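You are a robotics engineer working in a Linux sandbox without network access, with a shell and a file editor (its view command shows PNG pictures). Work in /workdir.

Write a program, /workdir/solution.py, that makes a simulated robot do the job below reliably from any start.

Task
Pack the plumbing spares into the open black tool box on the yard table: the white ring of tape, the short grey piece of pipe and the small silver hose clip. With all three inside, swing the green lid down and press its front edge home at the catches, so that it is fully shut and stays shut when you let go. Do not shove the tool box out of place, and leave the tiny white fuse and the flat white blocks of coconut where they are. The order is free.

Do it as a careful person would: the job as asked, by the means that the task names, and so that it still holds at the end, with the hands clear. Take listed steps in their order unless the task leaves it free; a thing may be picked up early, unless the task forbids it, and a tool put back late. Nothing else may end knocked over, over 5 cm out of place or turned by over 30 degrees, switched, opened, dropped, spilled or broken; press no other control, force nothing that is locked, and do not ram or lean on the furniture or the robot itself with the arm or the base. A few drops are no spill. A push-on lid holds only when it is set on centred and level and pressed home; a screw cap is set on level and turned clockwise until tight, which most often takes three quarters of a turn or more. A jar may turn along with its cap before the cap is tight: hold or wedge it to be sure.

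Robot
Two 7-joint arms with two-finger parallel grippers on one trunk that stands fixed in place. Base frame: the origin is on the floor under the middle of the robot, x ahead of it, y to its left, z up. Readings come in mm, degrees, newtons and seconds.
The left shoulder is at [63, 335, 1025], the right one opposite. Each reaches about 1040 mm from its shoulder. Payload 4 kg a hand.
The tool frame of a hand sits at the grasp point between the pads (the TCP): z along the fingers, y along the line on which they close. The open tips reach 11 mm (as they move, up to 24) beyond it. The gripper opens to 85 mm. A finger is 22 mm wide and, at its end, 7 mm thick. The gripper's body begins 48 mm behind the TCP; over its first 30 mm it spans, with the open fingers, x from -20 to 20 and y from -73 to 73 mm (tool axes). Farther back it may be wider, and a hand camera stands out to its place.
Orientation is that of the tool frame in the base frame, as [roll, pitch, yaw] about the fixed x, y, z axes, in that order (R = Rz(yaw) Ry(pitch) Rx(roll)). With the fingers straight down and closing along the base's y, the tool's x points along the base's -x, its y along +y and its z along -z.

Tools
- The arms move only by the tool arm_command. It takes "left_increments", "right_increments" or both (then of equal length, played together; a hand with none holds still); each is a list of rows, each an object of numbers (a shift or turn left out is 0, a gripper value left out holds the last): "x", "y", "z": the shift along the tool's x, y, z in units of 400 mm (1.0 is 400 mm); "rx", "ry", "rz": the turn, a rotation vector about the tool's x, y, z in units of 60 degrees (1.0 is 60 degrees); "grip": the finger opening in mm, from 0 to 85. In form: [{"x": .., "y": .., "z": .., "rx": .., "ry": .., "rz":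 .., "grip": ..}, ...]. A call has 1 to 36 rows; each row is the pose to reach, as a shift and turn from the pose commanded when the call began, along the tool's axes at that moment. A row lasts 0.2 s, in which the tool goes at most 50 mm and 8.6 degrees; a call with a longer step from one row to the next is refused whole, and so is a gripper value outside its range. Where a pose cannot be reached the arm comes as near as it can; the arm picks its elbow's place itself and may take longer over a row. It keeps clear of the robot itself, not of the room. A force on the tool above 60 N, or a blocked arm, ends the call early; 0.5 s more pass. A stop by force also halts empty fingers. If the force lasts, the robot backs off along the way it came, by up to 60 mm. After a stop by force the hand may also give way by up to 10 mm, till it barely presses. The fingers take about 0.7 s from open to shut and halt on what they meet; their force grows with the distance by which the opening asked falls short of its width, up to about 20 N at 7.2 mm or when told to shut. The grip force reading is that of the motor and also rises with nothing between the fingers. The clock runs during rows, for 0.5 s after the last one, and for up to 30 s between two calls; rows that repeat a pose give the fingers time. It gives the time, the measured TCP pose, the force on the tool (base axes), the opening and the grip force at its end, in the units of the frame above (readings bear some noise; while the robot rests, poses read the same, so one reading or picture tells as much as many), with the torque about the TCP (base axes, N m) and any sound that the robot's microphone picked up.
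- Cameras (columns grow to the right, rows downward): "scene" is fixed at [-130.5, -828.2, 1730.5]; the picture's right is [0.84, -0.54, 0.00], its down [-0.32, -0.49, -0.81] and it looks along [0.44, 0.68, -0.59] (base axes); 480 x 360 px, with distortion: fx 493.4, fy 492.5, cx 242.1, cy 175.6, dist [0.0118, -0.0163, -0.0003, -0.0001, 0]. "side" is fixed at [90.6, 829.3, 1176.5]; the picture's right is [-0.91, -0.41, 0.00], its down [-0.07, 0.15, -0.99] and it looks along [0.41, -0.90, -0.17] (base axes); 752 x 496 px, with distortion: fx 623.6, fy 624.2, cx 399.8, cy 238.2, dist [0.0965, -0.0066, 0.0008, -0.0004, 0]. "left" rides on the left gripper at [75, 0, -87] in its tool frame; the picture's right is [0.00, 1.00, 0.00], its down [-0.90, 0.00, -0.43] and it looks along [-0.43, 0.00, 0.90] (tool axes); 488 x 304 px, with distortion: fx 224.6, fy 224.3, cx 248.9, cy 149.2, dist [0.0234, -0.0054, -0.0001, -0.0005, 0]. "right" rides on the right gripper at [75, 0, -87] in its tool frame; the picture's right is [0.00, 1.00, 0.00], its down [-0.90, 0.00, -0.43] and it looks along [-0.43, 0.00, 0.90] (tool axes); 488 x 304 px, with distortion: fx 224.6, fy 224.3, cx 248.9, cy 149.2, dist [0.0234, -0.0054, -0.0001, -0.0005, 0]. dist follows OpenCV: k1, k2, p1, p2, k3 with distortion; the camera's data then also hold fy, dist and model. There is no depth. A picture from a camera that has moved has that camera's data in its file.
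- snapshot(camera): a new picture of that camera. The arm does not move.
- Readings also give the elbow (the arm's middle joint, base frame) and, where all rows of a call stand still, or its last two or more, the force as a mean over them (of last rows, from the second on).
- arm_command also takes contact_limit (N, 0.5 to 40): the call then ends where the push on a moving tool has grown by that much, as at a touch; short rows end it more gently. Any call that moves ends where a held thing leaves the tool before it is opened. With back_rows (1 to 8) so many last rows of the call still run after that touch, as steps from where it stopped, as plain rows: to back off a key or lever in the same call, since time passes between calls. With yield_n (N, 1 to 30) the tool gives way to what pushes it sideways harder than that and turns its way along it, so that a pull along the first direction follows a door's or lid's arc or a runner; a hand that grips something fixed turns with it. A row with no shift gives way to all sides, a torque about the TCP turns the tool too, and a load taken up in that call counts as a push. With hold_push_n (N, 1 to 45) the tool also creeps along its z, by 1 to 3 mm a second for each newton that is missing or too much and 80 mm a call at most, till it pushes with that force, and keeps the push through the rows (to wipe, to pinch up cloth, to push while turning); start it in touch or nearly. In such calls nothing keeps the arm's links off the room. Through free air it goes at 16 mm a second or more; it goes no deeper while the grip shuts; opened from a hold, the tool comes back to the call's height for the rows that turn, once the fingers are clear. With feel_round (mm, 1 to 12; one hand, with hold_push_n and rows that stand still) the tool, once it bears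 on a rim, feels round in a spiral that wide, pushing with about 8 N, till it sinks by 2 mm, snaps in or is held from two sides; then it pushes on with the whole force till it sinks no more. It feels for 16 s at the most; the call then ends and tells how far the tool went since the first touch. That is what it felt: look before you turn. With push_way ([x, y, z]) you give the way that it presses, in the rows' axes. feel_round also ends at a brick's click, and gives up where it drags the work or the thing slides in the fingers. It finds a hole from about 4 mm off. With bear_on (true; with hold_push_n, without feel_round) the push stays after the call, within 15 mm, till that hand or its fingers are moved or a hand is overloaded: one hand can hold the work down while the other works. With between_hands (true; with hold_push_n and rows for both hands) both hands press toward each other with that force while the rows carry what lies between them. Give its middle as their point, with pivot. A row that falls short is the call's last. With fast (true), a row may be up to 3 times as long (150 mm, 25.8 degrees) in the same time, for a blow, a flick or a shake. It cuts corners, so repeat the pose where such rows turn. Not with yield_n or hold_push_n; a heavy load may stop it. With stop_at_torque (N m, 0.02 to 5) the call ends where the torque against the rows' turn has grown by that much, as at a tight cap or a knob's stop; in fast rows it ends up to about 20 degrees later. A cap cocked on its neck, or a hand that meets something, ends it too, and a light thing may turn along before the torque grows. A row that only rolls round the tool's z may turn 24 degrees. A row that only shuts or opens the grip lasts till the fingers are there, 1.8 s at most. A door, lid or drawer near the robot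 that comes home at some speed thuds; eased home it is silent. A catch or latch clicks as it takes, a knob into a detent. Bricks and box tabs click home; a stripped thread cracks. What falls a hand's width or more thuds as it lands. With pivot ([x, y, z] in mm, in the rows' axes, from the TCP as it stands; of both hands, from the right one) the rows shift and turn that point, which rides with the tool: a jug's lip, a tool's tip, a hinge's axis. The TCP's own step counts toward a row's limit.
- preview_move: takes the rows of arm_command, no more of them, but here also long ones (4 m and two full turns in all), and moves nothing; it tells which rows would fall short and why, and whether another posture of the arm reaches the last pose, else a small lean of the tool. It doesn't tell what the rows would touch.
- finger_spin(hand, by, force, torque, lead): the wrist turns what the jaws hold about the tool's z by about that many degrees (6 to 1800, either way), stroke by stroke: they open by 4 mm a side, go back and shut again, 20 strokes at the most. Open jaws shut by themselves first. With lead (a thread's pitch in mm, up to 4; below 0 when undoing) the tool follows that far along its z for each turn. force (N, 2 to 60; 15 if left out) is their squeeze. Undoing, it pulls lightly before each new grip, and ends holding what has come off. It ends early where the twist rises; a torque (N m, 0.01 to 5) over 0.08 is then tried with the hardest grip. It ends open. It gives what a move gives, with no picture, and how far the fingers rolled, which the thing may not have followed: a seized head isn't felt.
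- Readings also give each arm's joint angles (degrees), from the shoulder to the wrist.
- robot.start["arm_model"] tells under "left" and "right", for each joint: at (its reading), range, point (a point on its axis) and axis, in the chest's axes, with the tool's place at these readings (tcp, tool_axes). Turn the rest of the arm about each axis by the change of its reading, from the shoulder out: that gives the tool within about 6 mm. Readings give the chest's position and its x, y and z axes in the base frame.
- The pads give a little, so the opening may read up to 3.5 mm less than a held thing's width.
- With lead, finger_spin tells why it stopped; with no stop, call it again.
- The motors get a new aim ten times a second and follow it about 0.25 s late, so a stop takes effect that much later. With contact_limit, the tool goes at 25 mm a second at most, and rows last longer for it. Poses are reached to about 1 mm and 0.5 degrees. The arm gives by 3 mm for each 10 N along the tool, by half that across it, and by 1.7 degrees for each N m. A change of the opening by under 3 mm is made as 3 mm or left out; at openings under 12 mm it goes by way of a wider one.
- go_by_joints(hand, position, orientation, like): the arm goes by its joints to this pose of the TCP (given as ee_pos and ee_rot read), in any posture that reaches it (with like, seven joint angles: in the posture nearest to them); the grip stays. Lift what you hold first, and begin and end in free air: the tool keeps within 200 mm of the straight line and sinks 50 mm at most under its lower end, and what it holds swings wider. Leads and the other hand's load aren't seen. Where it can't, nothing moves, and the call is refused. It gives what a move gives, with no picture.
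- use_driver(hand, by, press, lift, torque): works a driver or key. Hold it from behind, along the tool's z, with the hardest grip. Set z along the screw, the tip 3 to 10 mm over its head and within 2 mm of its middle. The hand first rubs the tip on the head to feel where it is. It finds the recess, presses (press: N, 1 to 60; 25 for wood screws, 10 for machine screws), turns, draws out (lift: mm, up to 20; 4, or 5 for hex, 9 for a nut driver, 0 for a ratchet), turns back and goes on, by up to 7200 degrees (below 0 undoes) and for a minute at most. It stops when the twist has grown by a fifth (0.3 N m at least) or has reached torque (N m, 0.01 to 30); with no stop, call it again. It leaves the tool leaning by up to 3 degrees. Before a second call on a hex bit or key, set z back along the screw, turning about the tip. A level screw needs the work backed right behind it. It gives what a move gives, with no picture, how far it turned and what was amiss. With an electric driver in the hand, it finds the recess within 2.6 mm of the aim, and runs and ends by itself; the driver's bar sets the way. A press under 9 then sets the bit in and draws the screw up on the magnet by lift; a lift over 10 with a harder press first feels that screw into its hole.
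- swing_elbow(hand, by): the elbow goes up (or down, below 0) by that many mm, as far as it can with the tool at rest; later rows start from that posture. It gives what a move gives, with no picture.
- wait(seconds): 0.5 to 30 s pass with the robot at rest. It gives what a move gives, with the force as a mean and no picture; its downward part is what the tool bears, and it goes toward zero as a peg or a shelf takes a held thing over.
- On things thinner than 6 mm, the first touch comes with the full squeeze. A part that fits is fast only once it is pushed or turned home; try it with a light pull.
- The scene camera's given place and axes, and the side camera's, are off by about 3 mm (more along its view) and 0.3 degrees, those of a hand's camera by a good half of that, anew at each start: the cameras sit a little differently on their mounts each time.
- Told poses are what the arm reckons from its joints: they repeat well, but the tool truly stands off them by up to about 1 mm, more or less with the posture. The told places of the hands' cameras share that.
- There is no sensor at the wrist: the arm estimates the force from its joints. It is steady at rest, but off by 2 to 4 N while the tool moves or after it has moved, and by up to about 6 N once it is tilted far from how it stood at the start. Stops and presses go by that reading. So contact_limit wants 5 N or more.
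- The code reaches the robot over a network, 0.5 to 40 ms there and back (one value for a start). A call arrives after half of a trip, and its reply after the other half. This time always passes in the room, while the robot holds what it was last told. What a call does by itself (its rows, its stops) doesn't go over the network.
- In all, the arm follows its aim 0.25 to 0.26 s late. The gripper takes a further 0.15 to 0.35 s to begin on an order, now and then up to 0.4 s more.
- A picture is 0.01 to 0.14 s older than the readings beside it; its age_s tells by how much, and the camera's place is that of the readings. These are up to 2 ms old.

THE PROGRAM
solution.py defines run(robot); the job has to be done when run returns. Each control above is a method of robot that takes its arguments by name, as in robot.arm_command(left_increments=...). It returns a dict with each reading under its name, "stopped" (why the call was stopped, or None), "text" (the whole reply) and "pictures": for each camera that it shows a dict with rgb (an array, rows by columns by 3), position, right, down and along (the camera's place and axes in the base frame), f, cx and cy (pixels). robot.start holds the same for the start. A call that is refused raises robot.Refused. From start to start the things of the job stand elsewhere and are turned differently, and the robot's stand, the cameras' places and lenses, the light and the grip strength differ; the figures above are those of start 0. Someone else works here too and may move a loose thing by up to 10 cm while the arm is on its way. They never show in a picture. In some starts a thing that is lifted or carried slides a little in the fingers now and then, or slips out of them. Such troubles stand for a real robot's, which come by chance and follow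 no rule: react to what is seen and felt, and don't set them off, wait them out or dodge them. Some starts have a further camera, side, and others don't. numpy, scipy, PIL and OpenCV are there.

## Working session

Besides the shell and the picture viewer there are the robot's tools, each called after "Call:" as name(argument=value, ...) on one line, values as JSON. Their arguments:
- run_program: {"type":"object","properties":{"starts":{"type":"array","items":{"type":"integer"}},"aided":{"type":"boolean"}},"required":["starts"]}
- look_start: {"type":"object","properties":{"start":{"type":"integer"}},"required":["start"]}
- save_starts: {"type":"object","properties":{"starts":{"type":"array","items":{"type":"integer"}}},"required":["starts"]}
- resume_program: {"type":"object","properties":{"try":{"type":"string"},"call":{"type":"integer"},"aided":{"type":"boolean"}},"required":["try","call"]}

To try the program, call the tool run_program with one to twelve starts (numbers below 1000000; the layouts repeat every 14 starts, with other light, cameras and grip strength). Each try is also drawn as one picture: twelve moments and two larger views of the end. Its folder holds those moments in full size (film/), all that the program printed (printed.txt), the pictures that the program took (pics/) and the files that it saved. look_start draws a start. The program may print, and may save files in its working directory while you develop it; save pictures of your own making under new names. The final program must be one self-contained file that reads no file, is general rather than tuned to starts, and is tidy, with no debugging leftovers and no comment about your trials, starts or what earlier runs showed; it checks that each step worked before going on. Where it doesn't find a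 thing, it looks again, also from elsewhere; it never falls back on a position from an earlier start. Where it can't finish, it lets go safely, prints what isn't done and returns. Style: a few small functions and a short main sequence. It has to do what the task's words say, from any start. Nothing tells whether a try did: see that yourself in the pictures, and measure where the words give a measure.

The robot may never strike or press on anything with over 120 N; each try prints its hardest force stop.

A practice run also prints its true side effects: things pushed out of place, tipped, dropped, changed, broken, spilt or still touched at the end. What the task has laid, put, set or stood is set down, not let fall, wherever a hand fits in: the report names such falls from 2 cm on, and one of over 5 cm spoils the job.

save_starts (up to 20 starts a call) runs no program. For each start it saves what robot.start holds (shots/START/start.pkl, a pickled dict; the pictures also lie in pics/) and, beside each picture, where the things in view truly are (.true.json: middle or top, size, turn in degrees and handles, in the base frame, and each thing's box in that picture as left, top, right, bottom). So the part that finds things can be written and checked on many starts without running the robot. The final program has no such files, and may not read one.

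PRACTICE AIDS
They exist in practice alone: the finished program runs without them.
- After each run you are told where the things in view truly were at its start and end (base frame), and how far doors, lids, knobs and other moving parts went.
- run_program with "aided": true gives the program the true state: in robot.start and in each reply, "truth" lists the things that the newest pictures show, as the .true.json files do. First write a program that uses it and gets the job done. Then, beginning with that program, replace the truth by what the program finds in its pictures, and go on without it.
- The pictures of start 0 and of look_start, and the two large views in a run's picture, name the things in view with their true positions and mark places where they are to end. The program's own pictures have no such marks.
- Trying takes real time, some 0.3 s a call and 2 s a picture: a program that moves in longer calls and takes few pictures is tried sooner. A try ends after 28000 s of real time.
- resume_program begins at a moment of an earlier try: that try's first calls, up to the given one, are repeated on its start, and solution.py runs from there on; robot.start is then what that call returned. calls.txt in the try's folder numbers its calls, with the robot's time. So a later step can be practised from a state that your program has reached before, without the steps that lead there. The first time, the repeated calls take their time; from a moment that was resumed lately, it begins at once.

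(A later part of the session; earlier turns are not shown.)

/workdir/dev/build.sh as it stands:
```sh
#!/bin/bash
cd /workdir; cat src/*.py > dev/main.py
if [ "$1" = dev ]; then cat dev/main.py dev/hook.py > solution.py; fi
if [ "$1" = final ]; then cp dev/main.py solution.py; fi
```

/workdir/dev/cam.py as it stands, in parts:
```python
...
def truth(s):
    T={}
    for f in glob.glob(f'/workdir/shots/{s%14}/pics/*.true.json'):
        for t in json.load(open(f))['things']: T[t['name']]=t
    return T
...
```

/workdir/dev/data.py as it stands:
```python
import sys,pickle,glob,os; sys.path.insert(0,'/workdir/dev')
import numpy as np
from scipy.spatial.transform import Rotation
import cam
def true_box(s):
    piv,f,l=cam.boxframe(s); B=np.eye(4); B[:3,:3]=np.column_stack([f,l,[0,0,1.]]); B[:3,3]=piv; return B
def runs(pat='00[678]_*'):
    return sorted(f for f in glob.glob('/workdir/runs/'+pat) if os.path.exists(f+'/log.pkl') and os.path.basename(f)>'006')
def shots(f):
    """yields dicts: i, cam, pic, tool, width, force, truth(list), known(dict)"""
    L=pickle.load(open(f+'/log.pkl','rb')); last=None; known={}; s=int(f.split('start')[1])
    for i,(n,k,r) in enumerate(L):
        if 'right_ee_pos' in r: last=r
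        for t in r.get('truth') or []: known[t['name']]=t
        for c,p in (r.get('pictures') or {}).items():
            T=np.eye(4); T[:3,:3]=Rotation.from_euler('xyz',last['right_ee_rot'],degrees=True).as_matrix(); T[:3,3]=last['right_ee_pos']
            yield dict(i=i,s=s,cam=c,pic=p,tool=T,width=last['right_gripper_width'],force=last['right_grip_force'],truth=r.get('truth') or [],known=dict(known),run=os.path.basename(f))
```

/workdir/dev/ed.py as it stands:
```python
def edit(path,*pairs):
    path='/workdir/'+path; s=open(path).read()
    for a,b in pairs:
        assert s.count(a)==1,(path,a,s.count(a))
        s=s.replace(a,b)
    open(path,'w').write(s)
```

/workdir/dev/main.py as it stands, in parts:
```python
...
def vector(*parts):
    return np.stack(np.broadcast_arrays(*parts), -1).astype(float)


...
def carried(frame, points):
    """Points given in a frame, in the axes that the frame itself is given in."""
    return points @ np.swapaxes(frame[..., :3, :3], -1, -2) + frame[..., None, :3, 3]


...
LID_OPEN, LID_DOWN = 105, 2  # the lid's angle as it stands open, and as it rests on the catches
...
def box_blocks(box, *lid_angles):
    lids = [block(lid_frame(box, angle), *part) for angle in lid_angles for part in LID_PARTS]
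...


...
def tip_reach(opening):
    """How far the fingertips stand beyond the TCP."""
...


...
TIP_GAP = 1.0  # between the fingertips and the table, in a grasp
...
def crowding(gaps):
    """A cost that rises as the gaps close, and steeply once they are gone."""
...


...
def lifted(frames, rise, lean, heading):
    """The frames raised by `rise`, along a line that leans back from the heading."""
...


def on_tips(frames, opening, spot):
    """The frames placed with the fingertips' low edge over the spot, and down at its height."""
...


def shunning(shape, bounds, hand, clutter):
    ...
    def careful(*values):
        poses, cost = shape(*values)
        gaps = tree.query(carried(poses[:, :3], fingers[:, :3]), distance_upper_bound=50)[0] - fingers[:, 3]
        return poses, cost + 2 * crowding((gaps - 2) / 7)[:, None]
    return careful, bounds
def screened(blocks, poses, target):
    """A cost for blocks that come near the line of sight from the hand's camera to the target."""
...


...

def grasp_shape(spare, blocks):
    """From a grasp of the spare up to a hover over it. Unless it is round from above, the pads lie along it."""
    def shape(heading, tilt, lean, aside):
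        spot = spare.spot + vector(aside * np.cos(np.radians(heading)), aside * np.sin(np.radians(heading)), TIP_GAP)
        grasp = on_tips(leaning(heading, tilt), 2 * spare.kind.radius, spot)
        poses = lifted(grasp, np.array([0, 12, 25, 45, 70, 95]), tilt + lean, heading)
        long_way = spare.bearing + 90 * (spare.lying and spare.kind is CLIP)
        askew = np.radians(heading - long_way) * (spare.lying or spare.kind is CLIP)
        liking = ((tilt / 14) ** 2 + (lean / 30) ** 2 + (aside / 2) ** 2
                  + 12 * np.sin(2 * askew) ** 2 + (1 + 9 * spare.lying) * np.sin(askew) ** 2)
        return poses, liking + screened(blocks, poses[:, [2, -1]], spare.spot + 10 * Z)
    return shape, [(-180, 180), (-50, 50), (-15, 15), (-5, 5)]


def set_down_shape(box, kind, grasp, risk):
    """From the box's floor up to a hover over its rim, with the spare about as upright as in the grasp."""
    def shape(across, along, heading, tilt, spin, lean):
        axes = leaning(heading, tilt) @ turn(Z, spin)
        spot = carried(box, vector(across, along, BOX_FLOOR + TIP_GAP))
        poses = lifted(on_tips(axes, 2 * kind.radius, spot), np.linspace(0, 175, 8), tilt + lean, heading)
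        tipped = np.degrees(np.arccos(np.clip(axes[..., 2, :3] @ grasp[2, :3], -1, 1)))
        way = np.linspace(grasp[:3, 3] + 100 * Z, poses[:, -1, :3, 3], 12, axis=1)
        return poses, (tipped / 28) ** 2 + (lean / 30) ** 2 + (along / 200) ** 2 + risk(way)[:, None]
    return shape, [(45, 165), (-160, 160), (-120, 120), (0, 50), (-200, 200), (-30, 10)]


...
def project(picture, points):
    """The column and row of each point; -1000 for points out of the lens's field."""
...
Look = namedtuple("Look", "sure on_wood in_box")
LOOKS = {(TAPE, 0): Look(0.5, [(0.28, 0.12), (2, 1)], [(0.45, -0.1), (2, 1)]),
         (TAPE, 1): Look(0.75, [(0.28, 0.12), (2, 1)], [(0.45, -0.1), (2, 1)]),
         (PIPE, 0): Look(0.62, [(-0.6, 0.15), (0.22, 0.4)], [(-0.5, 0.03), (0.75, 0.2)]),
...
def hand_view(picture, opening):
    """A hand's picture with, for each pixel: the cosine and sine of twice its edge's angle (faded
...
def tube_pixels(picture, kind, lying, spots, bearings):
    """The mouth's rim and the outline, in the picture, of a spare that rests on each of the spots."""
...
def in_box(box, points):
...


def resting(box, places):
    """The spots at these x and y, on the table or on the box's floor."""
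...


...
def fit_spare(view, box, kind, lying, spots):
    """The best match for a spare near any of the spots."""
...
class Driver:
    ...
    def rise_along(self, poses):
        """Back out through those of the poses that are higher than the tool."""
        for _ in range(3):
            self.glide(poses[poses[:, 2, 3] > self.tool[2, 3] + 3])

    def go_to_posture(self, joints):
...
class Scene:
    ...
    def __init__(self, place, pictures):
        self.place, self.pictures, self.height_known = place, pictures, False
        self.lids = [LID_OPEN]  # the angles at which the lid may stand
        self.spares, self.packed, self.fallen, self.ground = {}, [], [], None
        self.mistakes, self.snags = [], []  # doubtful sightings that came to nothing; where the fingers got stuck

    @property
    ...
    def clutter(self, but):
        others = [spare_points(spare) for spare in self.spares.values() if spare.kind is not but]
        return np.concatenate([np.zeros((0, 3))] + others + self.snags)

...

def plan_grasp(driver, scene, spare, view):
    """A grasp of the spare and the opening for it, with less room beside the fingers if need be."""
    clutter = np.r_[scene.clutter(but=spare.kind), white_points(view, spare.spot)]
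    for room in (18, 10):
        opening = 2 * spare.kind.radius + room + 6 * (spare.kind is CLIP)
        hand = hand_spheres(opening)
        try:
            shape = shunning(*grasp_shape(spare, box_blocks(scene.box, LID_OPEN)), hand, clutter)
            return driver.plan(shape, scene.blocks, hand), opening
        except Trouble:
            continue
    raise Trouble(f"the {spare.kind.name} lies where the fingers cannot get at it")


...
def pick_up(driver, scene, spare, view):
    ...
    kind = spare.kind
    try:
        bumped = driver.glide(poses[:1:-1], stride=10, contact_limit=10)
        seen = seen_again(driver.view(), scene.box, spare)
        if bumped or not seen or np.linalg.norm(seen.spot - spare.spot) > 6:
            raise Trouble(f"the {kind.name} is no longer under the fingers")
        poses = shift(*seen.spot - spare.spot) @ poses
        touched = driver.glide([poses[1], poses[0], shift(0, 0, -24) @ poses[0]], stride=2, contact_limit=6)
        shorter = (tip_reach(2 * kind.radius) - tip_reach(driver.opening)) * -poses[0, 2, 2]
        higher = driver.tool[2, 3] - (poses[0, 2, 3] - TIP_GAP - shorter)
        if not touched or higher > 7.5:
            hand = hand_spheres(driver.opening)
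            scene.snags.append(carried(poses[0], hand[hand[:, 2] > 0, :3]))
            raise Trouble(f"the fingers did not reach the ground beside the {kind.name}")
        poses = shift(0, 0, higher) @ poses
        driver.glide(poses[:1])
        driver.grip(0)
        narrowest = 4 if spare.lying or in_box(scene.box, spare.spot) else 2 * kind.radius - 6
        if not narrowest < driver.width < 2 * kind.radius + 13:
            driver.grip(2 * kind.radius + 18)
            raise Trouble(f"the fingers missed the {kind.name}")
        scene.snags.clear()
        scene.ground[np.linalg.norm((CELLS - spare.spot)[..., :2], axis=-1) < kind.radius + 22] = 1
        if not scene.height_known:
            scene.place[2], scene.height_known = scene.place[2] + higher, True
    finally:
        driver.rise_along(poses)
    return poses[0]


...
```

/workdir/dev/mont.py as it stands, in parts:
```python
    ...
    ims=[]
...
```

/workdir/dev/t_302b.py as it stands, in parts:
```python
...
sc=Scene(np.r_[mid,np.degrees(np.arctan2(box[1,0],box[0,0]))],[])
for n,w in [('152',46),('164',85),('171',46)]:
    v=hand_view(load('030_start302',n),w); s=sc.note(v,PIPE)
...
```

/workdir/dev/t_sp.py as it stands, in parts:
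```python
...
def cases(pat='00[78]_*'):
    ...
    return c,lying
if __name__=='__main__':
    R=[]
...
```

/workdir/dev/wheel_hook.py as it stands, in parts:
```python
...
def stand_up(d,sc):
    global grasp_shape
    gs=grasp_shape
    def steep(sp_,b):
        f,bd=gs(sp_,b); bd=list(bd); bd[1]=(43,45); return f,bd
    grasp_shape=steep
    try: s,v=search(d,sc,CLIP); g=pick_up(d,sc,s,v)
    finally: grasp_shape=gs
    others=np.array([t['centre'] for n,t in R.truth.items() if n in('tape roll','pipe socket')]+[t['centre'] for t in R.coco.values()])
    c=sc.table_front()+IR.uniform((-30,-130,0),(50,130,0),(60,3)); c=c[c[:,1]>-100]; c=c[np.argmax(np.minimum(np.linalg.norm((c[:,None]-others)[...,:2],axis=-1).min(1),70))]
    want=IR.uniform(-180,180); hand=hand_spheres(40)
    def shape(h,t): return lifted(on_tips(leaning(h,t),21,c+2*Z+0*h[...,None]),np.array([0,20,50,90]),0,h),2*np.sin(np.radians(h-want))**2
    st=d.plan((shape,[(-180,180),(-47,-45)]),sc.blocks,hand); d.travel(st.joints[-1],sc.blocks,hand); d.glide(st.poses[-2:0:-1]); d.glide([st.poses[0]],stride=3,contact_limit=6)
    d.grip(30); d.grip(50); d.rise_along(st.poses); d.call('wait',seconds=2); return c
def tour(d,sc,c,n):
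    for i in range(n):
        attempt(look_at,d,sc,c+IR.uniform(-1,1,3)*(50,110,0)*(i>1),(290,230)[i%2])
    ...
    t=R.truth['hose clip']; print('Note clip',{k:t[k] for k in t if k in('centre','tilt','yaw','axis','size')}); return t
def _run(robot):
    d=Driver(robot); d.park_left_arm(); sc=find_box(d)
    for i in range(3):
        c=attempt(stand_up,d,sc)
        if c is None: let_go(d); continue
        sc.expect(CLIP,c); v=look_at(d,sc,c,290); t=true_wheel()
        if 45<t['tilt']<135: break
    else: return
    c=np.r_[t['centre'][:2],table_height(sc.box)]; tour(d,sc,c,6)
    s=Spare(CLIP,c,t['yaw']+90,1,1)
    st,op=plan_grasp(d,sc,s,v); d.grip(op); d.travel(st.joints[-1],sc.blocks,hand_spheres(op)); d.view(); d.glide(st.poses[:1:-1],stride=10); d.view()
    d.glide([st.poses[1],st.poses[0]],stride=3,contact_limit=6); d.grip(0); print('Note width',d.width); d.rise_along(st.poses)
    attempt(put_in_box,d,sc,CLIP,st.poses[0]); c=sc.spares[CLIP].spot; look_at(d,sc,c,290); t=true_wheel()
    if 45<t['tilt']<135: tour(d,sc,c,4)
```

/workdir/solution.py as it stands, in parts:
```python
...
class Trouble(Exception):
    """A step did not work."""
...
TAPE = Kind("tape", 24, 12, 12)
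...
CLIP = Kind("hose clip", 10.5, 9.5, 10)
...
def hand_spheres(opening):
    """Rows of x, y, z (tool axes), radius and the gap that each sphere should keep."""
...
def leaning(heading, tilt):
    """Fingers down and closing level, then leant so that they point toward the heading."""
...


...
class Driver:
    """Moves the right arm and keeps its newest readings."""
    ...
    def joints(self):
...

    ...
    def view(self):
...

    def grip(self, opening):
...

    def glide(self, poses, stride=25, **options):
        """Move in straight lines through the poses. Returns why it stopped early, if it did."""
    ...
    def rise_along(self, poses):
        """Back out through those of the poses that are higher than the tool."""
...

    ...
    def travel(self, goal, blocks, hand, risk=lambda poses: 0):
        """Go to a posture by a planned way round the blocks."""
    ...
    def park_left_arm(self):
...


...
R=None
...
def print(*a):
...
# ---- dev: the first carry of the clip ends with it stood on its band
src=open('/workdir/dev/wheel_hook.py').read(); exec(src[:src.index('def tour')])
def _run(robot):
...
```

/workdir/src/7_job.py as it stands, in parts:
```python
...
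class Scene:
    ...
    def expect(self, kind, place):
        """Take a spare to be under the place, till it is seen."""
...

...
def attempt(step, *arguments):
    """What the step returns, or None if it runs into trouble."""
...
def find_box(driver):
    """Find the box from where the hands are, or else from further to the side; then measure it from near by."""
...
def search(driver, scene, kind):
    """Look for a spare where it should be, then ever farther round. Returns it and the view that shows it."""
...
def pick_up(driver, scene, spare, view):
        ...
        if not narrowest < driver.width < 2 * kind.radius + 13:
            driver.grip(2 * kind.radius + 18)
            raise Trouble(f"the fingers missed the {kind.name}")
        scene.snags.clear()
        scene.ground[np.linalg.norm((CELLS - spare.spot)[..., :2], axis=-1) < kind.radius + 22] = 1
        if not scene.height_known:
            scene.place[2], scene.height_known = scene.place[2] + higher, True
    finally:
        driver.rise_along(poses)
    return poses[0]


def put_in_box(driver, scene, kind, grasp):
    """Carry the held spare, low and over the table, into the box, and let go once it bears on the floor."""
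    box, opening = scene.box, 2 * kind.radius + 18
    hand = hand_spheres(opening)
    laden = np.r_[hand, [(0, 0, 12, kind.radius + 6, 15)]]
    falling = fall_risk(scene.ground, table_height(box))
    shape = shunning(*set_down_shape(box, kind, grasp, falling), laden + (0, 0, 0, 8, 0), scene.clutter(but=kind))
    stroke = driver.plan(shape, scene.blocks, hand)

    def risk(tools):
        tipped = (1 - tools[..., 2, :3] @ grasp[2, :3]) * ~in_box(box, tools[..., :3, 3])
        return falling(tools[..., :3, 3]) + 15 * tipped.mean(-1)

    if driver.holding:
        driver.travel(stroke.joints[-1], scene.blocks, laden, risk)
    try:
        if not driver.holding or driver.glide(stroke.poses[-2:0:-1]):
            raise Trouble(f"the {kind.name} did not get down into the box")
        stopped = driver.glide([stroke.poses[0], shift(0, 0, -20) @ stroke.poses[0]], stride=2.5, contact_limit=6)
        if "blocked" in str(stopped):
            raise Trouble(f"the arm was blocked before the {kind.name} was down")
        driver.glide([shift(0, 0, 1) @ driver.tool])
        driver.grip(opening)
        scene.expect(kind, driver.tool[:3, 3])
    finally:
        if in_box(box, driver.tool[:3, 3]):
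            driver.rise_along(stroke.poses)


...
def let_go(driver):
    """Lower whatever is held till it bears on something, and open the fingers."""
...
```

```bash
cd /workdir/runs; for s in 1 3 13 14 38; do echo "== $s"; sed -n '/Note clip/,$p' 034_start$s/dev.txt | sed -e 's/| *p[L ][^|]*//; s/t 0\.[0-9]* ([^)]*) e[0-9]* *|*//' | cut -c1-190; done
```

```text
== 1
Note clip [382.0, 16.0, 724.0] 57.0 0
[69]   see  h 0.42 (427,116) e113
[75]   see 
[75]   low h 0.32 (430,119) e117
[77]   low h 0.32 (431,121) e119
Trying again: the fingers did not reach the ground beside the hose clip.
[86]   see  h 0.75 (376,15) e4
[92]   see p 0.84 (550,-80) e4 | h 0.86 (377,13) e3
[94]   low h 0.86 (378,13) e2
[98] picked w 21.8 z 720.0 tilt 4
[113]   see h 0.80 (710,-9) e6
Note packed True
cpu 60 s, robot 243 s
== 3
Note clip [548.0, 172.0, 732.0] -111.0 90
[72]   see p 0.84 (448,29) e5 | hL 0.63 (549,170) e5
    plan cost 9.7 9s n6
[78]   see hL 0.43 (553,177) e4
    plan cost 12.8 8s n6
[83]   see hL 0.50 (553,178) e5
[85]   low hL 0.56 (560,185) e14
Trying again: the hose clip is no longer under the fingers.
[93]   see  hL 0.70 (549,170) e5
    plan cost 10.4 7s n6
[99]   see hL 0.47 (553,176) e4
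    plan cost 13.1 8s n6
[104]   see hL 0.49 (553,178) e5
[106]   low hL 0.61 (559,184) e13
Trying again: the hose clip is no longer under the fingers.
[114]   see  hL 0.69 (550,170) e5
    plan cost 10.5 7s n6
[120]   see hL 0.46 (552,177) e3
    plan cost 13.2 7s n6
[125]   see hL 0.51 (553,178) e5
[127]   low hL 0.54 (560,185) e14
Trying again: the hose clip is no longer under the fingers.
[135]   see  hL 0.70 (550,170) e5
    plan cost 10.4 7s n6
[141]   see hL 0.45 (553,178) e5
    plan cost 12.4 7s n6
[146]   see hL 0.50 (554,177) e5
[148]   low hL 0.55 (559,183) e13
Trying again: the hose clip is no longer under the fingers.
[156]   see  hL 0.63 (550,170) e5
    plan cost 10.2 7s n6
[162]   see hL 0.46 (555,177) e6
    plan cost 7.3 7s n6
[167]   see hL 0.46 (553,176) e4
    plan cost 13.4 6s n6
[172]   see p 0.85 (449,30) e4 | hL 0.50 (551,170) e5
[174]   low hL 0.45 (551,171) e5
[178] picked w 21.8 z 720.0 tilt 22
[193]   see hL 0.40 (775,-33) e1
Note packed True
cpu 168 s, robot 457 s
== 13
Note clip [449.0, 136.0, 732.0] -58.0 90
[45]   see  h 0.43 (452,135) e6
[51]   see hL 0.53 (450,135) e5
[56]   see hL 0.51 (451,135) e5
[58]   low hL 0.51 (450,137) e3
  [62] 134s arm_c [453.3, 129.2, 832.1] F [1.1, 1.0, -0.3] w 0.0  {'stopped': 'stopped in row 7 (right hand): the held thing left the tool; the commanded pose is now the measured one'}
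[63] picked w 0.0 z 720.1 tilt 4
Trying again: the hose clip did not get down into the box.
[70]   see  hL 0.38 (479,85) e8
    plan cost 10.5 7s n6
[76]   see p 0.85 (445,60) e1 | hL 0.52 (483,81) e2
[78]   low hL 0.58 (483,81) e2
[82] picked w 28.4 z 720.1 tilt 4
[97]   see hL 0.43 (670,160) e10
Note packed True
cpu 56 s, robot 210 s
== 14
Note clip [408.0, -84.0, 734.0] 157.0 90
[48]   see  hL 0.50 (412,-78) e7
[54]   see  hL 0.81 (412,-85) e1
[60]   see  h 0.45 (409,-89) e4
[65]   see  hL 0.43 (407,-85) e5
Trying again: the hose clip is not where it seemed to be.
[76]   see  hL 0.48 (413,-78) e8
[82]   see  hL 0.79 (412,-85) e1
[91]   see  hL 0.47 (408,-81) e5
[93]   low hL 0.59 (409,-79) e7
[97] picked w 9.4 z 719.3 tilt 6
[117]   see h 0.59 (685,-38) e6
Note packed True
cpu 63 s, robot 257 s
== 38
Note clip [460.0, 172.0, 734.0] 157.0 90
[45]   see  h 0.42 (465,174) e4
[51]   see hL 0.45 (468,173) e6
[53]   low hL 0.36 (465,171) e2
  [57] 120s arm_c [465.9, 171.0, 820.9] F [0.6, -0.2, -1.0] w 0.0  {'stopped': 'stopped in row 6 (right hand): the held thing left the tool; the commanded pose is now the measured one'}
[58] picked w 0.0 z 720.4 tilt 4
Trying again: the hose clip did not get down into the box.
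[65]   see  hL 0.42 (455,177) e7
[71]   see hL 0.51 (456,176) e8
[73]   low hL 0.58 (459,175) e11
[77] picked w 8.7 z 720.4 tilt 4
  [79] 159s go_by [557.0, 147.7, 867.7] F [1.1, -0.1, -1.1] w 0.0 JOINT DEV 9 {'stopped': 'stopped (right hand): the held thing left the tool; the commanded pose is now the measured one', 'h
Trying again: the arm was stopped on its way: stopped (right hand): the held thing left the tool; the commanded pose is now the measured one.
[86]   see  h 0.44 (567,143) e4
[92]   see  hL 0.64 (562,147) e3
[97]   see hL 0.49 (561,151) e7
[99]   low hL 0.57 (563,147) e3
[103] picked w 8.7 z 720.4 tilt 19
[126]   see hL 0.48 (722,170) e5
Note packed True
cpu 62 s, robot 265 s
```

```bash
cd /workdir/dev; python - <<'E'
from ed import edit
edit('src/7_job.py',
('''        driver.rise_along(poses)
    return poses[0]
''','''        driver.rise_along(poses)
    if not driver.holding:
        raise Trouble(f"the {kind.name} slipped out of the fingers")
    return poses[0]
'''),
('''    if driver.holding:
        driver.travel(stroke.joints[-1], scene.blocks, laden, risk)
''','''    driver.travel(stroke.joints[-1], scene.blocks, laden, risk)
'''))
s=open('wheel_hook.py').read(); s=s[:s.index('def tour')]
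s=s.replace('search(d,sc,CLIP)','search(d,sc,TAPE)').replace("('tape roll','pipe socket')","('hose clip','pipe socket')").replace('hand_spheres(40)','hand_spheres(66)').replace('leaning(h,t),21','leaning(h,t),48')
s=s.replace("d.glide(st.poses[-2:0:-1]); d.glide([st.poses[0]],stride=3,contact_limit=6)","d.glide(st.poses[2::-1],stride=3,contact_limit=6)").replace("d.grip(30); d.grip(50)","d.grip(56); d.grip(70)")
s+='''
def _run(robot):
    d=Driver(robot); d.park_left_arm(); sc=find_box(d)
    for i in range(3):
        c=attempt(stand_up,d,sc)
        if c is None: let_go(d); continue
        sc.expect(TAPE,c+IR.uniform(-50,50,3)); sc.fallen.append(TAPE); d.view(); t=R.truth['tape roll']; print('Note clip',t['centre'],t['yaw'],t['tilt'])
        break
    print('Note packed',attempt(pack,d,sc,TAPE))
'''
open('wheel_hook3.py','w').write(s)
E
bash build.sh dev; cat wheel_hook3.py >> ../solution.py
```

```text
(no output)
```

Call:
run_program(starts=[1,3,10,13], aided=true)

```text
start 1: the program ran to its end; ended at 432 s after 224 calls; force stops 0; side effects: none; picture: runs/035_start1/film.png
truly, at the start (base frame, mm): tape roll middle [461.0, -158.0, 726.0], turned -93.0 degrees; tool box middle [688.0, 30.0, 781.0], turned -90.0 degrees; pipe socket middle [553.0, -78.0, 735.0], turned -21.0 degrees; hose clip middle [389.0, -46.0, 724.0], turned 21.0 degrees; tool box lid middle [862.0, 30.0, 937.0], turned to 105.0 degrees (shut 0.0, open 105.0); coconut piece middle [418.0, 150.0, 728.0], turned -167.0 degrees; coconut piece middle [418.0, 80.0, 728.0], turned 167.0 degrees
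truly, at the end (base frame, mm): tape roll middle [461.0, -102.0, 742.0], turned 3.0 degrees; tool box middle [688.0, 30.0, 781.0], turned -90.0 degrees; pipe socket middle [553.0, -78.0, 735.0], turned -21.0 degrees; hose clip middle [389.0, -46.0, 724.0], turned 21.0 degrees; tool box lid middle [862.0, 30.0, 937.0], turned to 105.0 degrees (shut 0.0, open 105.0); coconut piece middle [418.0, 80.0, 728.0], turned 167.0 degrees; coconut piece middle [498.0, 80.0, 728.0], turned -164.0 degrees; coconut piece middle [418.0, 150.0, 728.0], turned -167.0 degrees; coconut piece middle [498.0, 150.0, 728.0], turned -173.0 degrees; cartridge fuse middle [388.0, 250.0, 725.0], turned 180.0 degrees
truly, parts that move: tool box lid turns from 0 (shut) to 105 (open) degrees: 105 at the start, 105 to 105 on the way, 105 at the end
Note clip [461.0, -102.0, 742.0] 3.0 90
Trying again: the tape is not where it seemed to be.
Trying again: the tape is not where it seemed to be.
Trying again: the tape is not where it seemed to be.
Trying again: the tape is not where it seemed to be.
Trying again: the tape is not where it seemed to be.
Trying again: the tape is not where it seemed to be.
Trying again: the tape is not where it seemed to be.
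Trying again: the tape is not where it seemed to be.
Trying again: the tape is not where it seemed to be.
Trying again: the tape is not where it seemed to be.
Trying again: the tape is not where it seemed to be.
Trying again: the tape is not where it seemed to be.
Trying again: the tape is not where it seemed to be.
Trying again: the tape is not where it seemed to be.
Trying again: the tape could not be brought into the box.
Note packed None
cpu 90 s, robot 432 s

start 3: the program ran to its end; ended at 597 s after 324 calls; force stops 0; side effects: tape roll on the floor; picture: runs/035_start3/film.png
truly, at the start (base frame, mm): tape roll middle [504.0, -54.0, 726.0], turned -162.0 degrees; tool box middle [746.0, 71.0, 781.0], turned 83.0 degrees; pipe socket middle [448.0, 34.0, 735.0], turned 4.0 degrees; hose clip middle [560.0, 72.0, 724.0], turned 129.0 degrees; tool box lid middle [573.0, 91.0, 937.0], turned to 105.0 degrees (shut 0.0, open 105.0)
truly, at the end (base frame, mm): tape roll middle [70.0, -686.0, 22.0], turned 4.0 degrees; tool box middle [746.0, 71.0, 781.0], turned 83.0 degrees; pipe socket middle [448.0, 34.0, 735.0], turned 4.0 degrees; hose clip middle [560.0, 72.0, 724.0], turned 129.0 degrees; tool box lid middle [573.0, 91.0, 937.0], turned to 105.0 degrees (shut 0.0, open 105.0); grating roller middle [605.0, 400.0, 905.0], turned to 0.0 degrees (shut 0.0, open 360.0); coconut bowl middle [588.0, 400.0, 768.0], turned 180.0 degrees; coconut piece middle [480.0, 146.0, 728.0], turned -164.0 degrees; coconut piece middle [480.0, 216.0, 728.0], turned -173.0 degrees; coconut piece middle [400.0, 146.0, 728.0], turned 167.0 degrees; coconut piece middle [400.0, 216.0, 728.0], turned -167.0 degrees
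truly, parts that move: tool box lid turns from 0 (shut) to 105 (open) degrees: 105 at the start, 105 to 105 on the way, 105 at the end; grating roller turns from 0 (shut) to 360 (open) degrees: 0 at the start, 0 to 0 on the way, 0 at the end; grater switch turns from 0 (shut) to 50 (open) degrees: -0 at the start, -0 to -0 on the way, -0 at the end
Note clip [509.0, -8.0, 742.0] 73.0 90
Trying again: the arm was stopped on its way: stopped (right hand): the held thing left the tool; the commanded pose is now the measured one.
Trying again: the tape was not found.
Note packed None
cpu 174 s, robot 597 s

start 10: the program ran to its end; ended at 503 s after 240 calls; force stops 0; side effects: none; picture: runs/035_start10/film.png
truly, at the start (base frame, mm): tape roll middle [559.0, 46.0, 726.0], turned -23.0 degrees; tool box middle [720.0, 202.0, 781.0], turned -90.0 degrees; pipe socket middle [499.0, 13.0, 735.0], turned 84.0 degrees; hose clip middle [495.0, -39.0, 724.0], turned -17.0 degrees; tool box lid middle [895.0, 202.0, 937.0], turned to 105.0 degrees (shut 0.0, open 105.0); coconut piece middle [450.0, 252.0, 728.0], turned 167.0 degrees
truly, at the end (base frame, mm): tape roll middle [457.0, 129.0, 742.0], turned -17.0 degrees; tool box middle [720.0, 202.0, 781.0], turned -90.0 degrees; pipe socket middle [499.0, 13.0, 735.0], turned 84.0 degrees; hose clip middle [495.0, -39.0, 724.0], turned -17.0 degrees; tool box lid middle [895.0, 202.0, 937.0], turned to 105.0 degrees (shut 0.0, open 105.0); coconut piece middle [450.0, 252.0, 728.0], turned 167.0 degrees; coconut piece middle [530.0, 252.0, 728.0], turned -164.0 degrees; coconut piece middle [450.0, 322.0, 728.0], turned -167.0 degrees; coconut piece middle [530.0, 322.0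, 728.0], turned -173.0 degrees; cartridge fuse middle [420.0, 422.0, 725.0], turned 180.0 degrees; coconut bowl middle [638.0, 500.0, 768.0], turned 180.0 degrees; grating roller middle [655.0, 500.0, 905.0], turned to 0.0 degrees (shut 0.0, open 360.0)
truly, parts that move: tool box lid turns from 0 (shut) to 105 (open) degrees: 105 at the start, 105 to 105 on the way, 105 at the end; grating roller turns from 0 (shut) to 360 (open) degrees: 0 at the start, 0 to 0 on the way, 0 at the end
Trying again: the tape is no longer under the fingers.
Note clip [457.0, 129.0, 742.0] -17.0 90
Trying again: the tape is not where it seemed to be.
Trying again: the tape is not where it seemed to be.
Trying again: the tape is not where it seemed to be.
Trying again: the tape is not where it seemed to be.
Trying again: the tape is not where it seemed to be.
Trying again: the tape is not where it seemed to be.
Trying again: the tape is not where it seemed to be.
Trying again: the tape is not where it seemed to be.
Trying again: the tape is not where it seemed to be.
Trying again: the tape is not where it seemed to be.
Trying again: the tape is not where it seemed to be.
Trying again: the tape is not where it seemed to be.
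Trying again: the tape is not where it seemed to be.
Trying again: the tape is not where it seemed to be.
Trying again: the tape could not be brought into the box.
Note packed None
cpu 110 s, robot 503 s

start 13: the program ran to its end; ended at 203 s after 98 calls; force stops 0; side effects: none; picture: runs/035_start13/film.png
truly, at the start (base frame, mm): tape roll middle [409.0, -66.0, 726.0], turned 26.0 degrees; tool box middle [670.0, 193.0, 781.0], turned -90.0 degrees; pipe socket middle [505.0, 137.0, 735.0], turned 21.0 degrees; hose clip middle [454.0, 143.0, 724.0], turned -116.0 degrees; tool box lid middle [844.0, 193.0, 937.0], turned to 105.0 degrees (shut 0.0, open 105.0)
truly, at the end (base frame, mm): tape roll middle [662.0, 156.0, 730.0], turned -44.0 degrees; tool box middle [670.0, 193.0, 781.0], turned -90.0 degrees; pipe socket middle [505.0, 137.0, 735.0], turned 21.0 degrees; hose clip middle [454.0, 143.0, 724.0], turned -116.0 degrees; tool box lid middle [844.0, 193.0, 937.0], turned to 105.0 degrees (shut 0.0, open 105.0); coconut piece middle [480.0, 243.0, 728.0], turned -164.0 degrees; coconut piece middle [480.0, 313.0, 728.0], turned -173.0 degrees; coconut piece middle [400.0, 243.0, 728.0], turned 167.0 degrees; coconut piece middle [400.0, 313.0, 728.0], turned -167.0 degrees; coconut bowl middle [588.0, 500.0, 768.0], turned -180.0 degrees
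truly, parts that move: tool box lid turns from 0 (shut) to 105 (open) degrees: 105 at the start, 105 to 105 on the way, 105 at the end
Trying again: the tape is no longer under the fingers.
Trying again: the tape is no longer under the fingers.
Trying again: the tape is no longer under the fingers.
Note packed True
cpu 65 s, robot 203 s
```

```bash
cd /workdir/runs; for s in 1 3 10; do echo "== $s"; sed -n '/Note clip/,$p' 035_start$s/dev.txt | sed -e 's/| *p[L ][^|]*//; s/| *h[L ][^|]*//' | cut -c1-150 | head -16; done; grep -v see 035_start13/dev.txt | head -20; cd ../dev; cat > t_tape.py <<'E'
from t_sp import *
def tapes(pat='035_*'):
    for x in cases(pat):
        t=[t for t in x['truth'] if t['name']=='tape roll']
        if not t or not 45<t[0]['tilt']<135 or not 730<t[0]['centre'][2]<750: continue
        t=t[0]; box=true_box(x['s']%14); c=resting(box,np.array(t['centre'],float)[None])[0]; u,w=project(x['pic'],c[None]+22*Z)[0]
        if 20<u<468 and 15<w<240: x.update(c=c,t=t,box=box,uv=(int(u),int(w)),d=np.linalg.norm(c-x['pic']['position'])); yield x
if __name__=='__main__':
    ims=[]; n={}
    for x in tapes():
        n[x['s']]=n.get(x['s'],0)+1
        if n[x['s']]>7: continue
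        if n[x['s']]==1: print(x['t'])
        v=hand_view(x['pic'],x['width']); s=fit_spare(v,x['box'],TAPE,1,x['c']+np.mgrid[-8:9:2,-8:9:2,:1].reshape(3,-1).T)
        u,w=x['uv']; r=50; im=cv2.resize(np.pad(x['pic']['rgb'],((r,r),(r,r),(0,0)))[w:w+2*r,u:u+2*r,::-1],(300,300),interpolation=cv2.INTER_CUBIC)
        for l in tube_pixels(x['pic'],TAPE,1,s.spot[None],s.bearing): cv2.polylines(im,np.int32((l-(u-r,w-r)+0.5)*3),False,(0,0,255),1)
        cv2.putText(im,'%d/%d d%d m%.2f e%.0f'%(x['s'],x['i'],x['d'],s.match,np.linalg.norm(s.spot-x['c'])),(2,14),0,0.5,(0,255,255),1); ims.append(im)
    ims+=[ims[0]*0]*(-len(ims)%5)
    cv2.imwrite('/workdir/view/tapes.png',np.vstack([np.hstack(ims[i:i+5]) for i in range(0,len(ims),5)]))
E
OMP_NUM_THREADS=1 python t_tape.py
```

```text
== 1
Note clip [461.0, -102.0, 742.0] 3.0 90
[48]   see tL 0.92 (456,-100) e5 
[54]   see p 0.80 (550,-81) e4 
[54]   low tL 0.64 (458,-105) e4
Trying again: the tape is not where it seemed to be.
[61]   see tL 0.91 (456,-100) e5 
[67]   see p 0.83 (550,-81) e4 
[67]   low tL 0.63 (458,-104) e4
Trying again: the tape is not where it seemed to be.
[74]   see tL 0.91 (456,-100) e6 
[80]   see p 0.80 (550,-81) e4 
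[80]   low tL 0.62 (457,-104) e5
Trying again: the tape is not where it seemed to be.
[87]   see tL 0.91 (456,-100) e5 
[93]   see p 0.79 (551,-81) e4 
[93]   low tL 0.61 (457,-104) e4
== 3
Note clip [509.0, -8.0, 742.0] 73.0 90
[48]   see tL 0.78 (509,-10) e2 
[54]   see tL 0.87 (509,-10) e2 
[56]   low tL 0.82 (509,-9) e1
[60] picked w 43.9 z 720.0 tilt 13
  [62] 137s go_by [487.7, -54.4, 1083.9] F [0.0, 1.4, 0.3] w 0.0 JOINT DEV 11 {'stopped': 'stopped (right hand): the held thing left the tool; the com
Trying again: the arm was stopped on its way: stopped (right hand): the held thing left the tool; the commanded pose is now the measured one.
  [63] 139s wait [487.2, -54.2, 1084.5] F [0.4, 1.9, 1.1] w 0.0  {'heard': 'thud, thud'}
[69]   see p 0.81 (448,32) e2 
[74]   see p 0.81 (448,32) e2
[79]   see p 0.83 (448,32) e2 
[84]   see h 0.40 (456,24) e116
[89]   see h 0.53 (561,68) e2
[94]   see 
[99]   see p 0.84 (449,33) e1
[104]   see p 0.84 (449,30) e4 
== 10
Note clip [457.0, 129.0, 742.0] -17.0 90
[59]   see p 0.84 (498,9) e4 
[64]   see tL 0.82 (455,127) e3 
[70]   see 
[70]   low tL 0.50 (456,129) e1
Trying again: the tape is not where it seemed to be.
[77]   see tL 0.82 (456,127) e3 
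[83]   see 
[83]   low tL 0.58 (455,129) e2
Trying again: the tape is not where it seemed to be.
[90]   see tL 0.89 (455,127) e3 
[96]   see 
[96]   low tL 0.58 (455,129) e2
Trying again: the tape is not where it seemed to be.
[103]   see tL 0.88 (456,126) e3 
[109]   see 
search_box 2.80 [-4.1 -0.   0.9  0.3]
[6] refit [-1.5 -0.6 -5.8 -0. ]
[11] refit [-0.5 -0.1 -4.5 -0.1]
    plan cost 10.1 6s n6
    plan cost 9.4 6s n6
[29]   low t -0.54 (412,-76) e67
Trying again: the tape is no longer under the fingers.
    plan cost 10.1 6s n6
    plan cost 9.4 6s n6
[49]   low t 0.43 (385,-28) e12
Trying again: the tape is no longer under the fingers.
    plan cost 10.0 6s n6
[64]   low t 0.43 (384,-27) e11
Trying again: the tape is no longer under the fingers.
[79]   low t 0.72 (380,-17) e2
[83] picked w 46.4 z 720.0 tilt 2
Note packed True
cpu 65 s, robot 203 s
{'name': 'tape roll', 'centre': [461.0, -102.0, 742.0], 'size': [48.0, 48.0, 12.0], 'yaw': 3.0, 'tilt': 90, 'foot_top_z': [711.0, 774.0]}
{'name': 'tape roll', 'centre': [457.0, 129.0, 742.0], 'size': [48.0, 48.0, 12.0], 'yaw': -17.0, 'tilt': 90, 'foot_top_z': [711.0, 774.0]}
{'name': 'tape roll', 'centre': [509.0, -8.0, 742.0], 'size': [48.0, 48.0, 12.0], 'yaw': 73.0, 'tilt': 90, 'foot_top_z': [711.0, 774.0]}
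```

View /workdir/view/tapes.png

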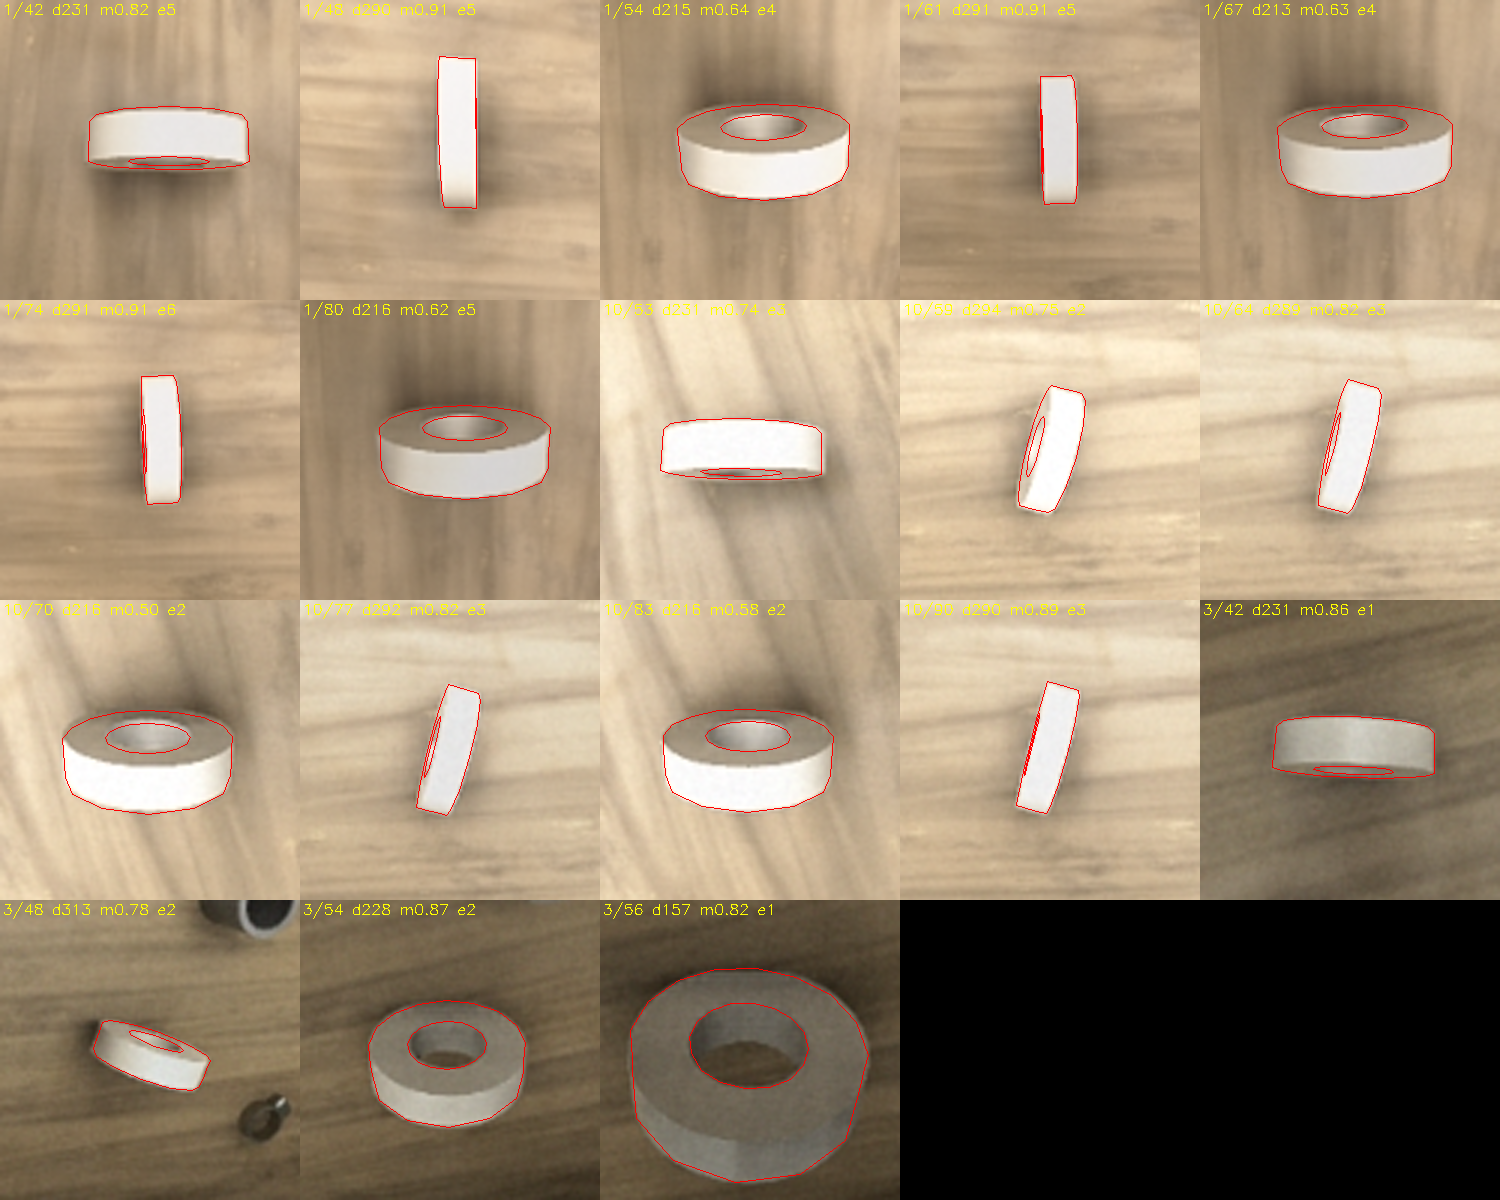

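```bash
cd /workdir/dev; python - <<'E'
from ed import edit
s=open('/workdir/src/3_planning.py').read()
a=s.index('def grasp_shape'); b=s.index('def set_down_shape')
s=s[:a]+'''def grip_width(spare):
    """A spare is taken across its narrowest: a ring that stands on its edge, by its faces."""
    return min(2 * spare.kind.radius, spare.kind.height if spare.lying else np.inf)


def grasp_shape(spare, blocks, failed):
    """From a grasp of the spare up to a hover over it, turned away from grasps that failed there.

    Unless the spare is round from above, the pads lie along it."""
    long_way = spare.bearing + 90 * (grip_width(spare) < 2 * spare.kind.radius)
    failed = [old for old in failed if np.linalg.norm((old[:3, 3] - spare.spot)[:2]) < 30]

    def shape(heading, tilt, lean, aside):
        spot = spare.spot + vector(aside * np.cos(np.radians(heading)), aside * np.sin(np.radians(heading)), TIP_GAP)
        grasp = on_tips(leaning(heading, tilt), grip_width(spare), spot)
        poses = lifted(grasp, np.array([0, 12, 25, 45, 70, 95]), tilt + lean, heading)
        askew = np.radians(heading - long_way) * (spare.lying or spare.kind is CLIP)
        liking = ((tilt / 14) ** 2 + (lean / 30) ** 2 + (aside / 2) ** 2
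                  + 12 * np.sin(2 * askew) ** 2 + (1 + 9 * spare.lying) * np.sin(askew) ** 2
                  + sum(7 * (grasp[..., :3, 1] @ old[:3, 1]) ** 8 for old in failed))
        return poses, liking + screened(blocks, poses[:, [2, -1]], spare.spot + 10 * Z)
    return shape, [(-180, 180), (-50, 50), (-15, 15), (-5, 5)]


'''+s[b:]
open('/workdir/src/3_planning.py','w').write(s)
edit('src/3_planning.py',('2 * crowding((gaps - 2) / 7)[:, None]','30 * np.tanh(crowding((gaps - 2) / 7) / 15)[:, None]'))
edit('src/5_spares.py',('(TAPE, 1): Look(0.75,','(TAPE, 1): Look(0.7,'))
edit('src/7_job.py',
('''        self.mistakes, self.snags = [], []  # doubtful sightings that came to nothing; where the fingers got stuck
''','''        self.mistakes = []  # doubtful sightings that came to nothing
        self.grasps = []  # the latest that were tried, since the last that took hold
'''),
(' + others + self.snags)',' + others)'),
('''            hand = hand_spheres(driver.opening)
            scene.snags.append(carried(poses[0], hand[hand[:, 2] > 0, :3]))
''',''),
('scene.snags.clear()','scene.grasps.clear()'),
('def plan_grasp(driver, scene, spare, view):','def plan_grasp(driver, scene, spare, view, failed):'),
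('grasp_shape(spare, box_blocks(scene.box, LID_OPEN))','grasp_shape(spare, box_blocks(scene.box, LID_OPEN), failed)'),
('''    for _ in range(3):
        stroke, opening = plan_grasp(driver, scene, spare, view)
''','''    failed = scene.grasps[-2:]
    for _ in range(3):
        stroke, opening = plan_grasp(driver, scene, spare, view, failed)
        scene.grasps = failed + [stroke.poses[0]]
'''),
('tip_reach(2 * kind.radius) - tip_reach(driver.opening)','tip_reach(grip_width(spare)) - tip_reach(driver.opening)'),
('narrowest = 4 if spare.lying or in_box(scene.box, spare.spot) else 2 * kind.radius - 6','narrowest = 4 if in_box(scene.box, spare.spot) else grip_width(spare) - 6'))
for f in('wheel_hook.py','wheel_hook3.py'):
    s=open(f).read().replace('def steep(sp_,b):','def steep(sp_,b,fl):').replace('gs(sp_,b);','gs(sp_,b,fl);'); open(f,'w').write(s)
E
sed -i 's/plan_grasp(d,sc,s,v)/plan_grasp(d,sc,s,v,[])/; s/^for n,w in/sc.ground=np.ones((100,100),np.float32)\nfor n,w in/' t_302b.py; bash build.sh dev; cat wheel_hook3.py >> ../solution.py; awk 'length>120' main.py; OMP_NUM_THREADS=1 python t_302b.py main
```

```text
152 bearing 153 closing 153 cost 10.9 gap to clip 17.5  7s
152 bearing 153 closing 153 cost 10.9 gap to clip 17.5  7s
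164 bearing 155 closing 156 cost 10.9 gap to clip 18.6  6s
164 bearing 155 closing 155 cost 11.0 gap to clip 18.2  6s
171 bearing 154 closing 155 cost 11.0 gap to clip 18.0  7s
171 bearing 154 closing 154 cost 10.9 gap to clip 17.9  7s
```

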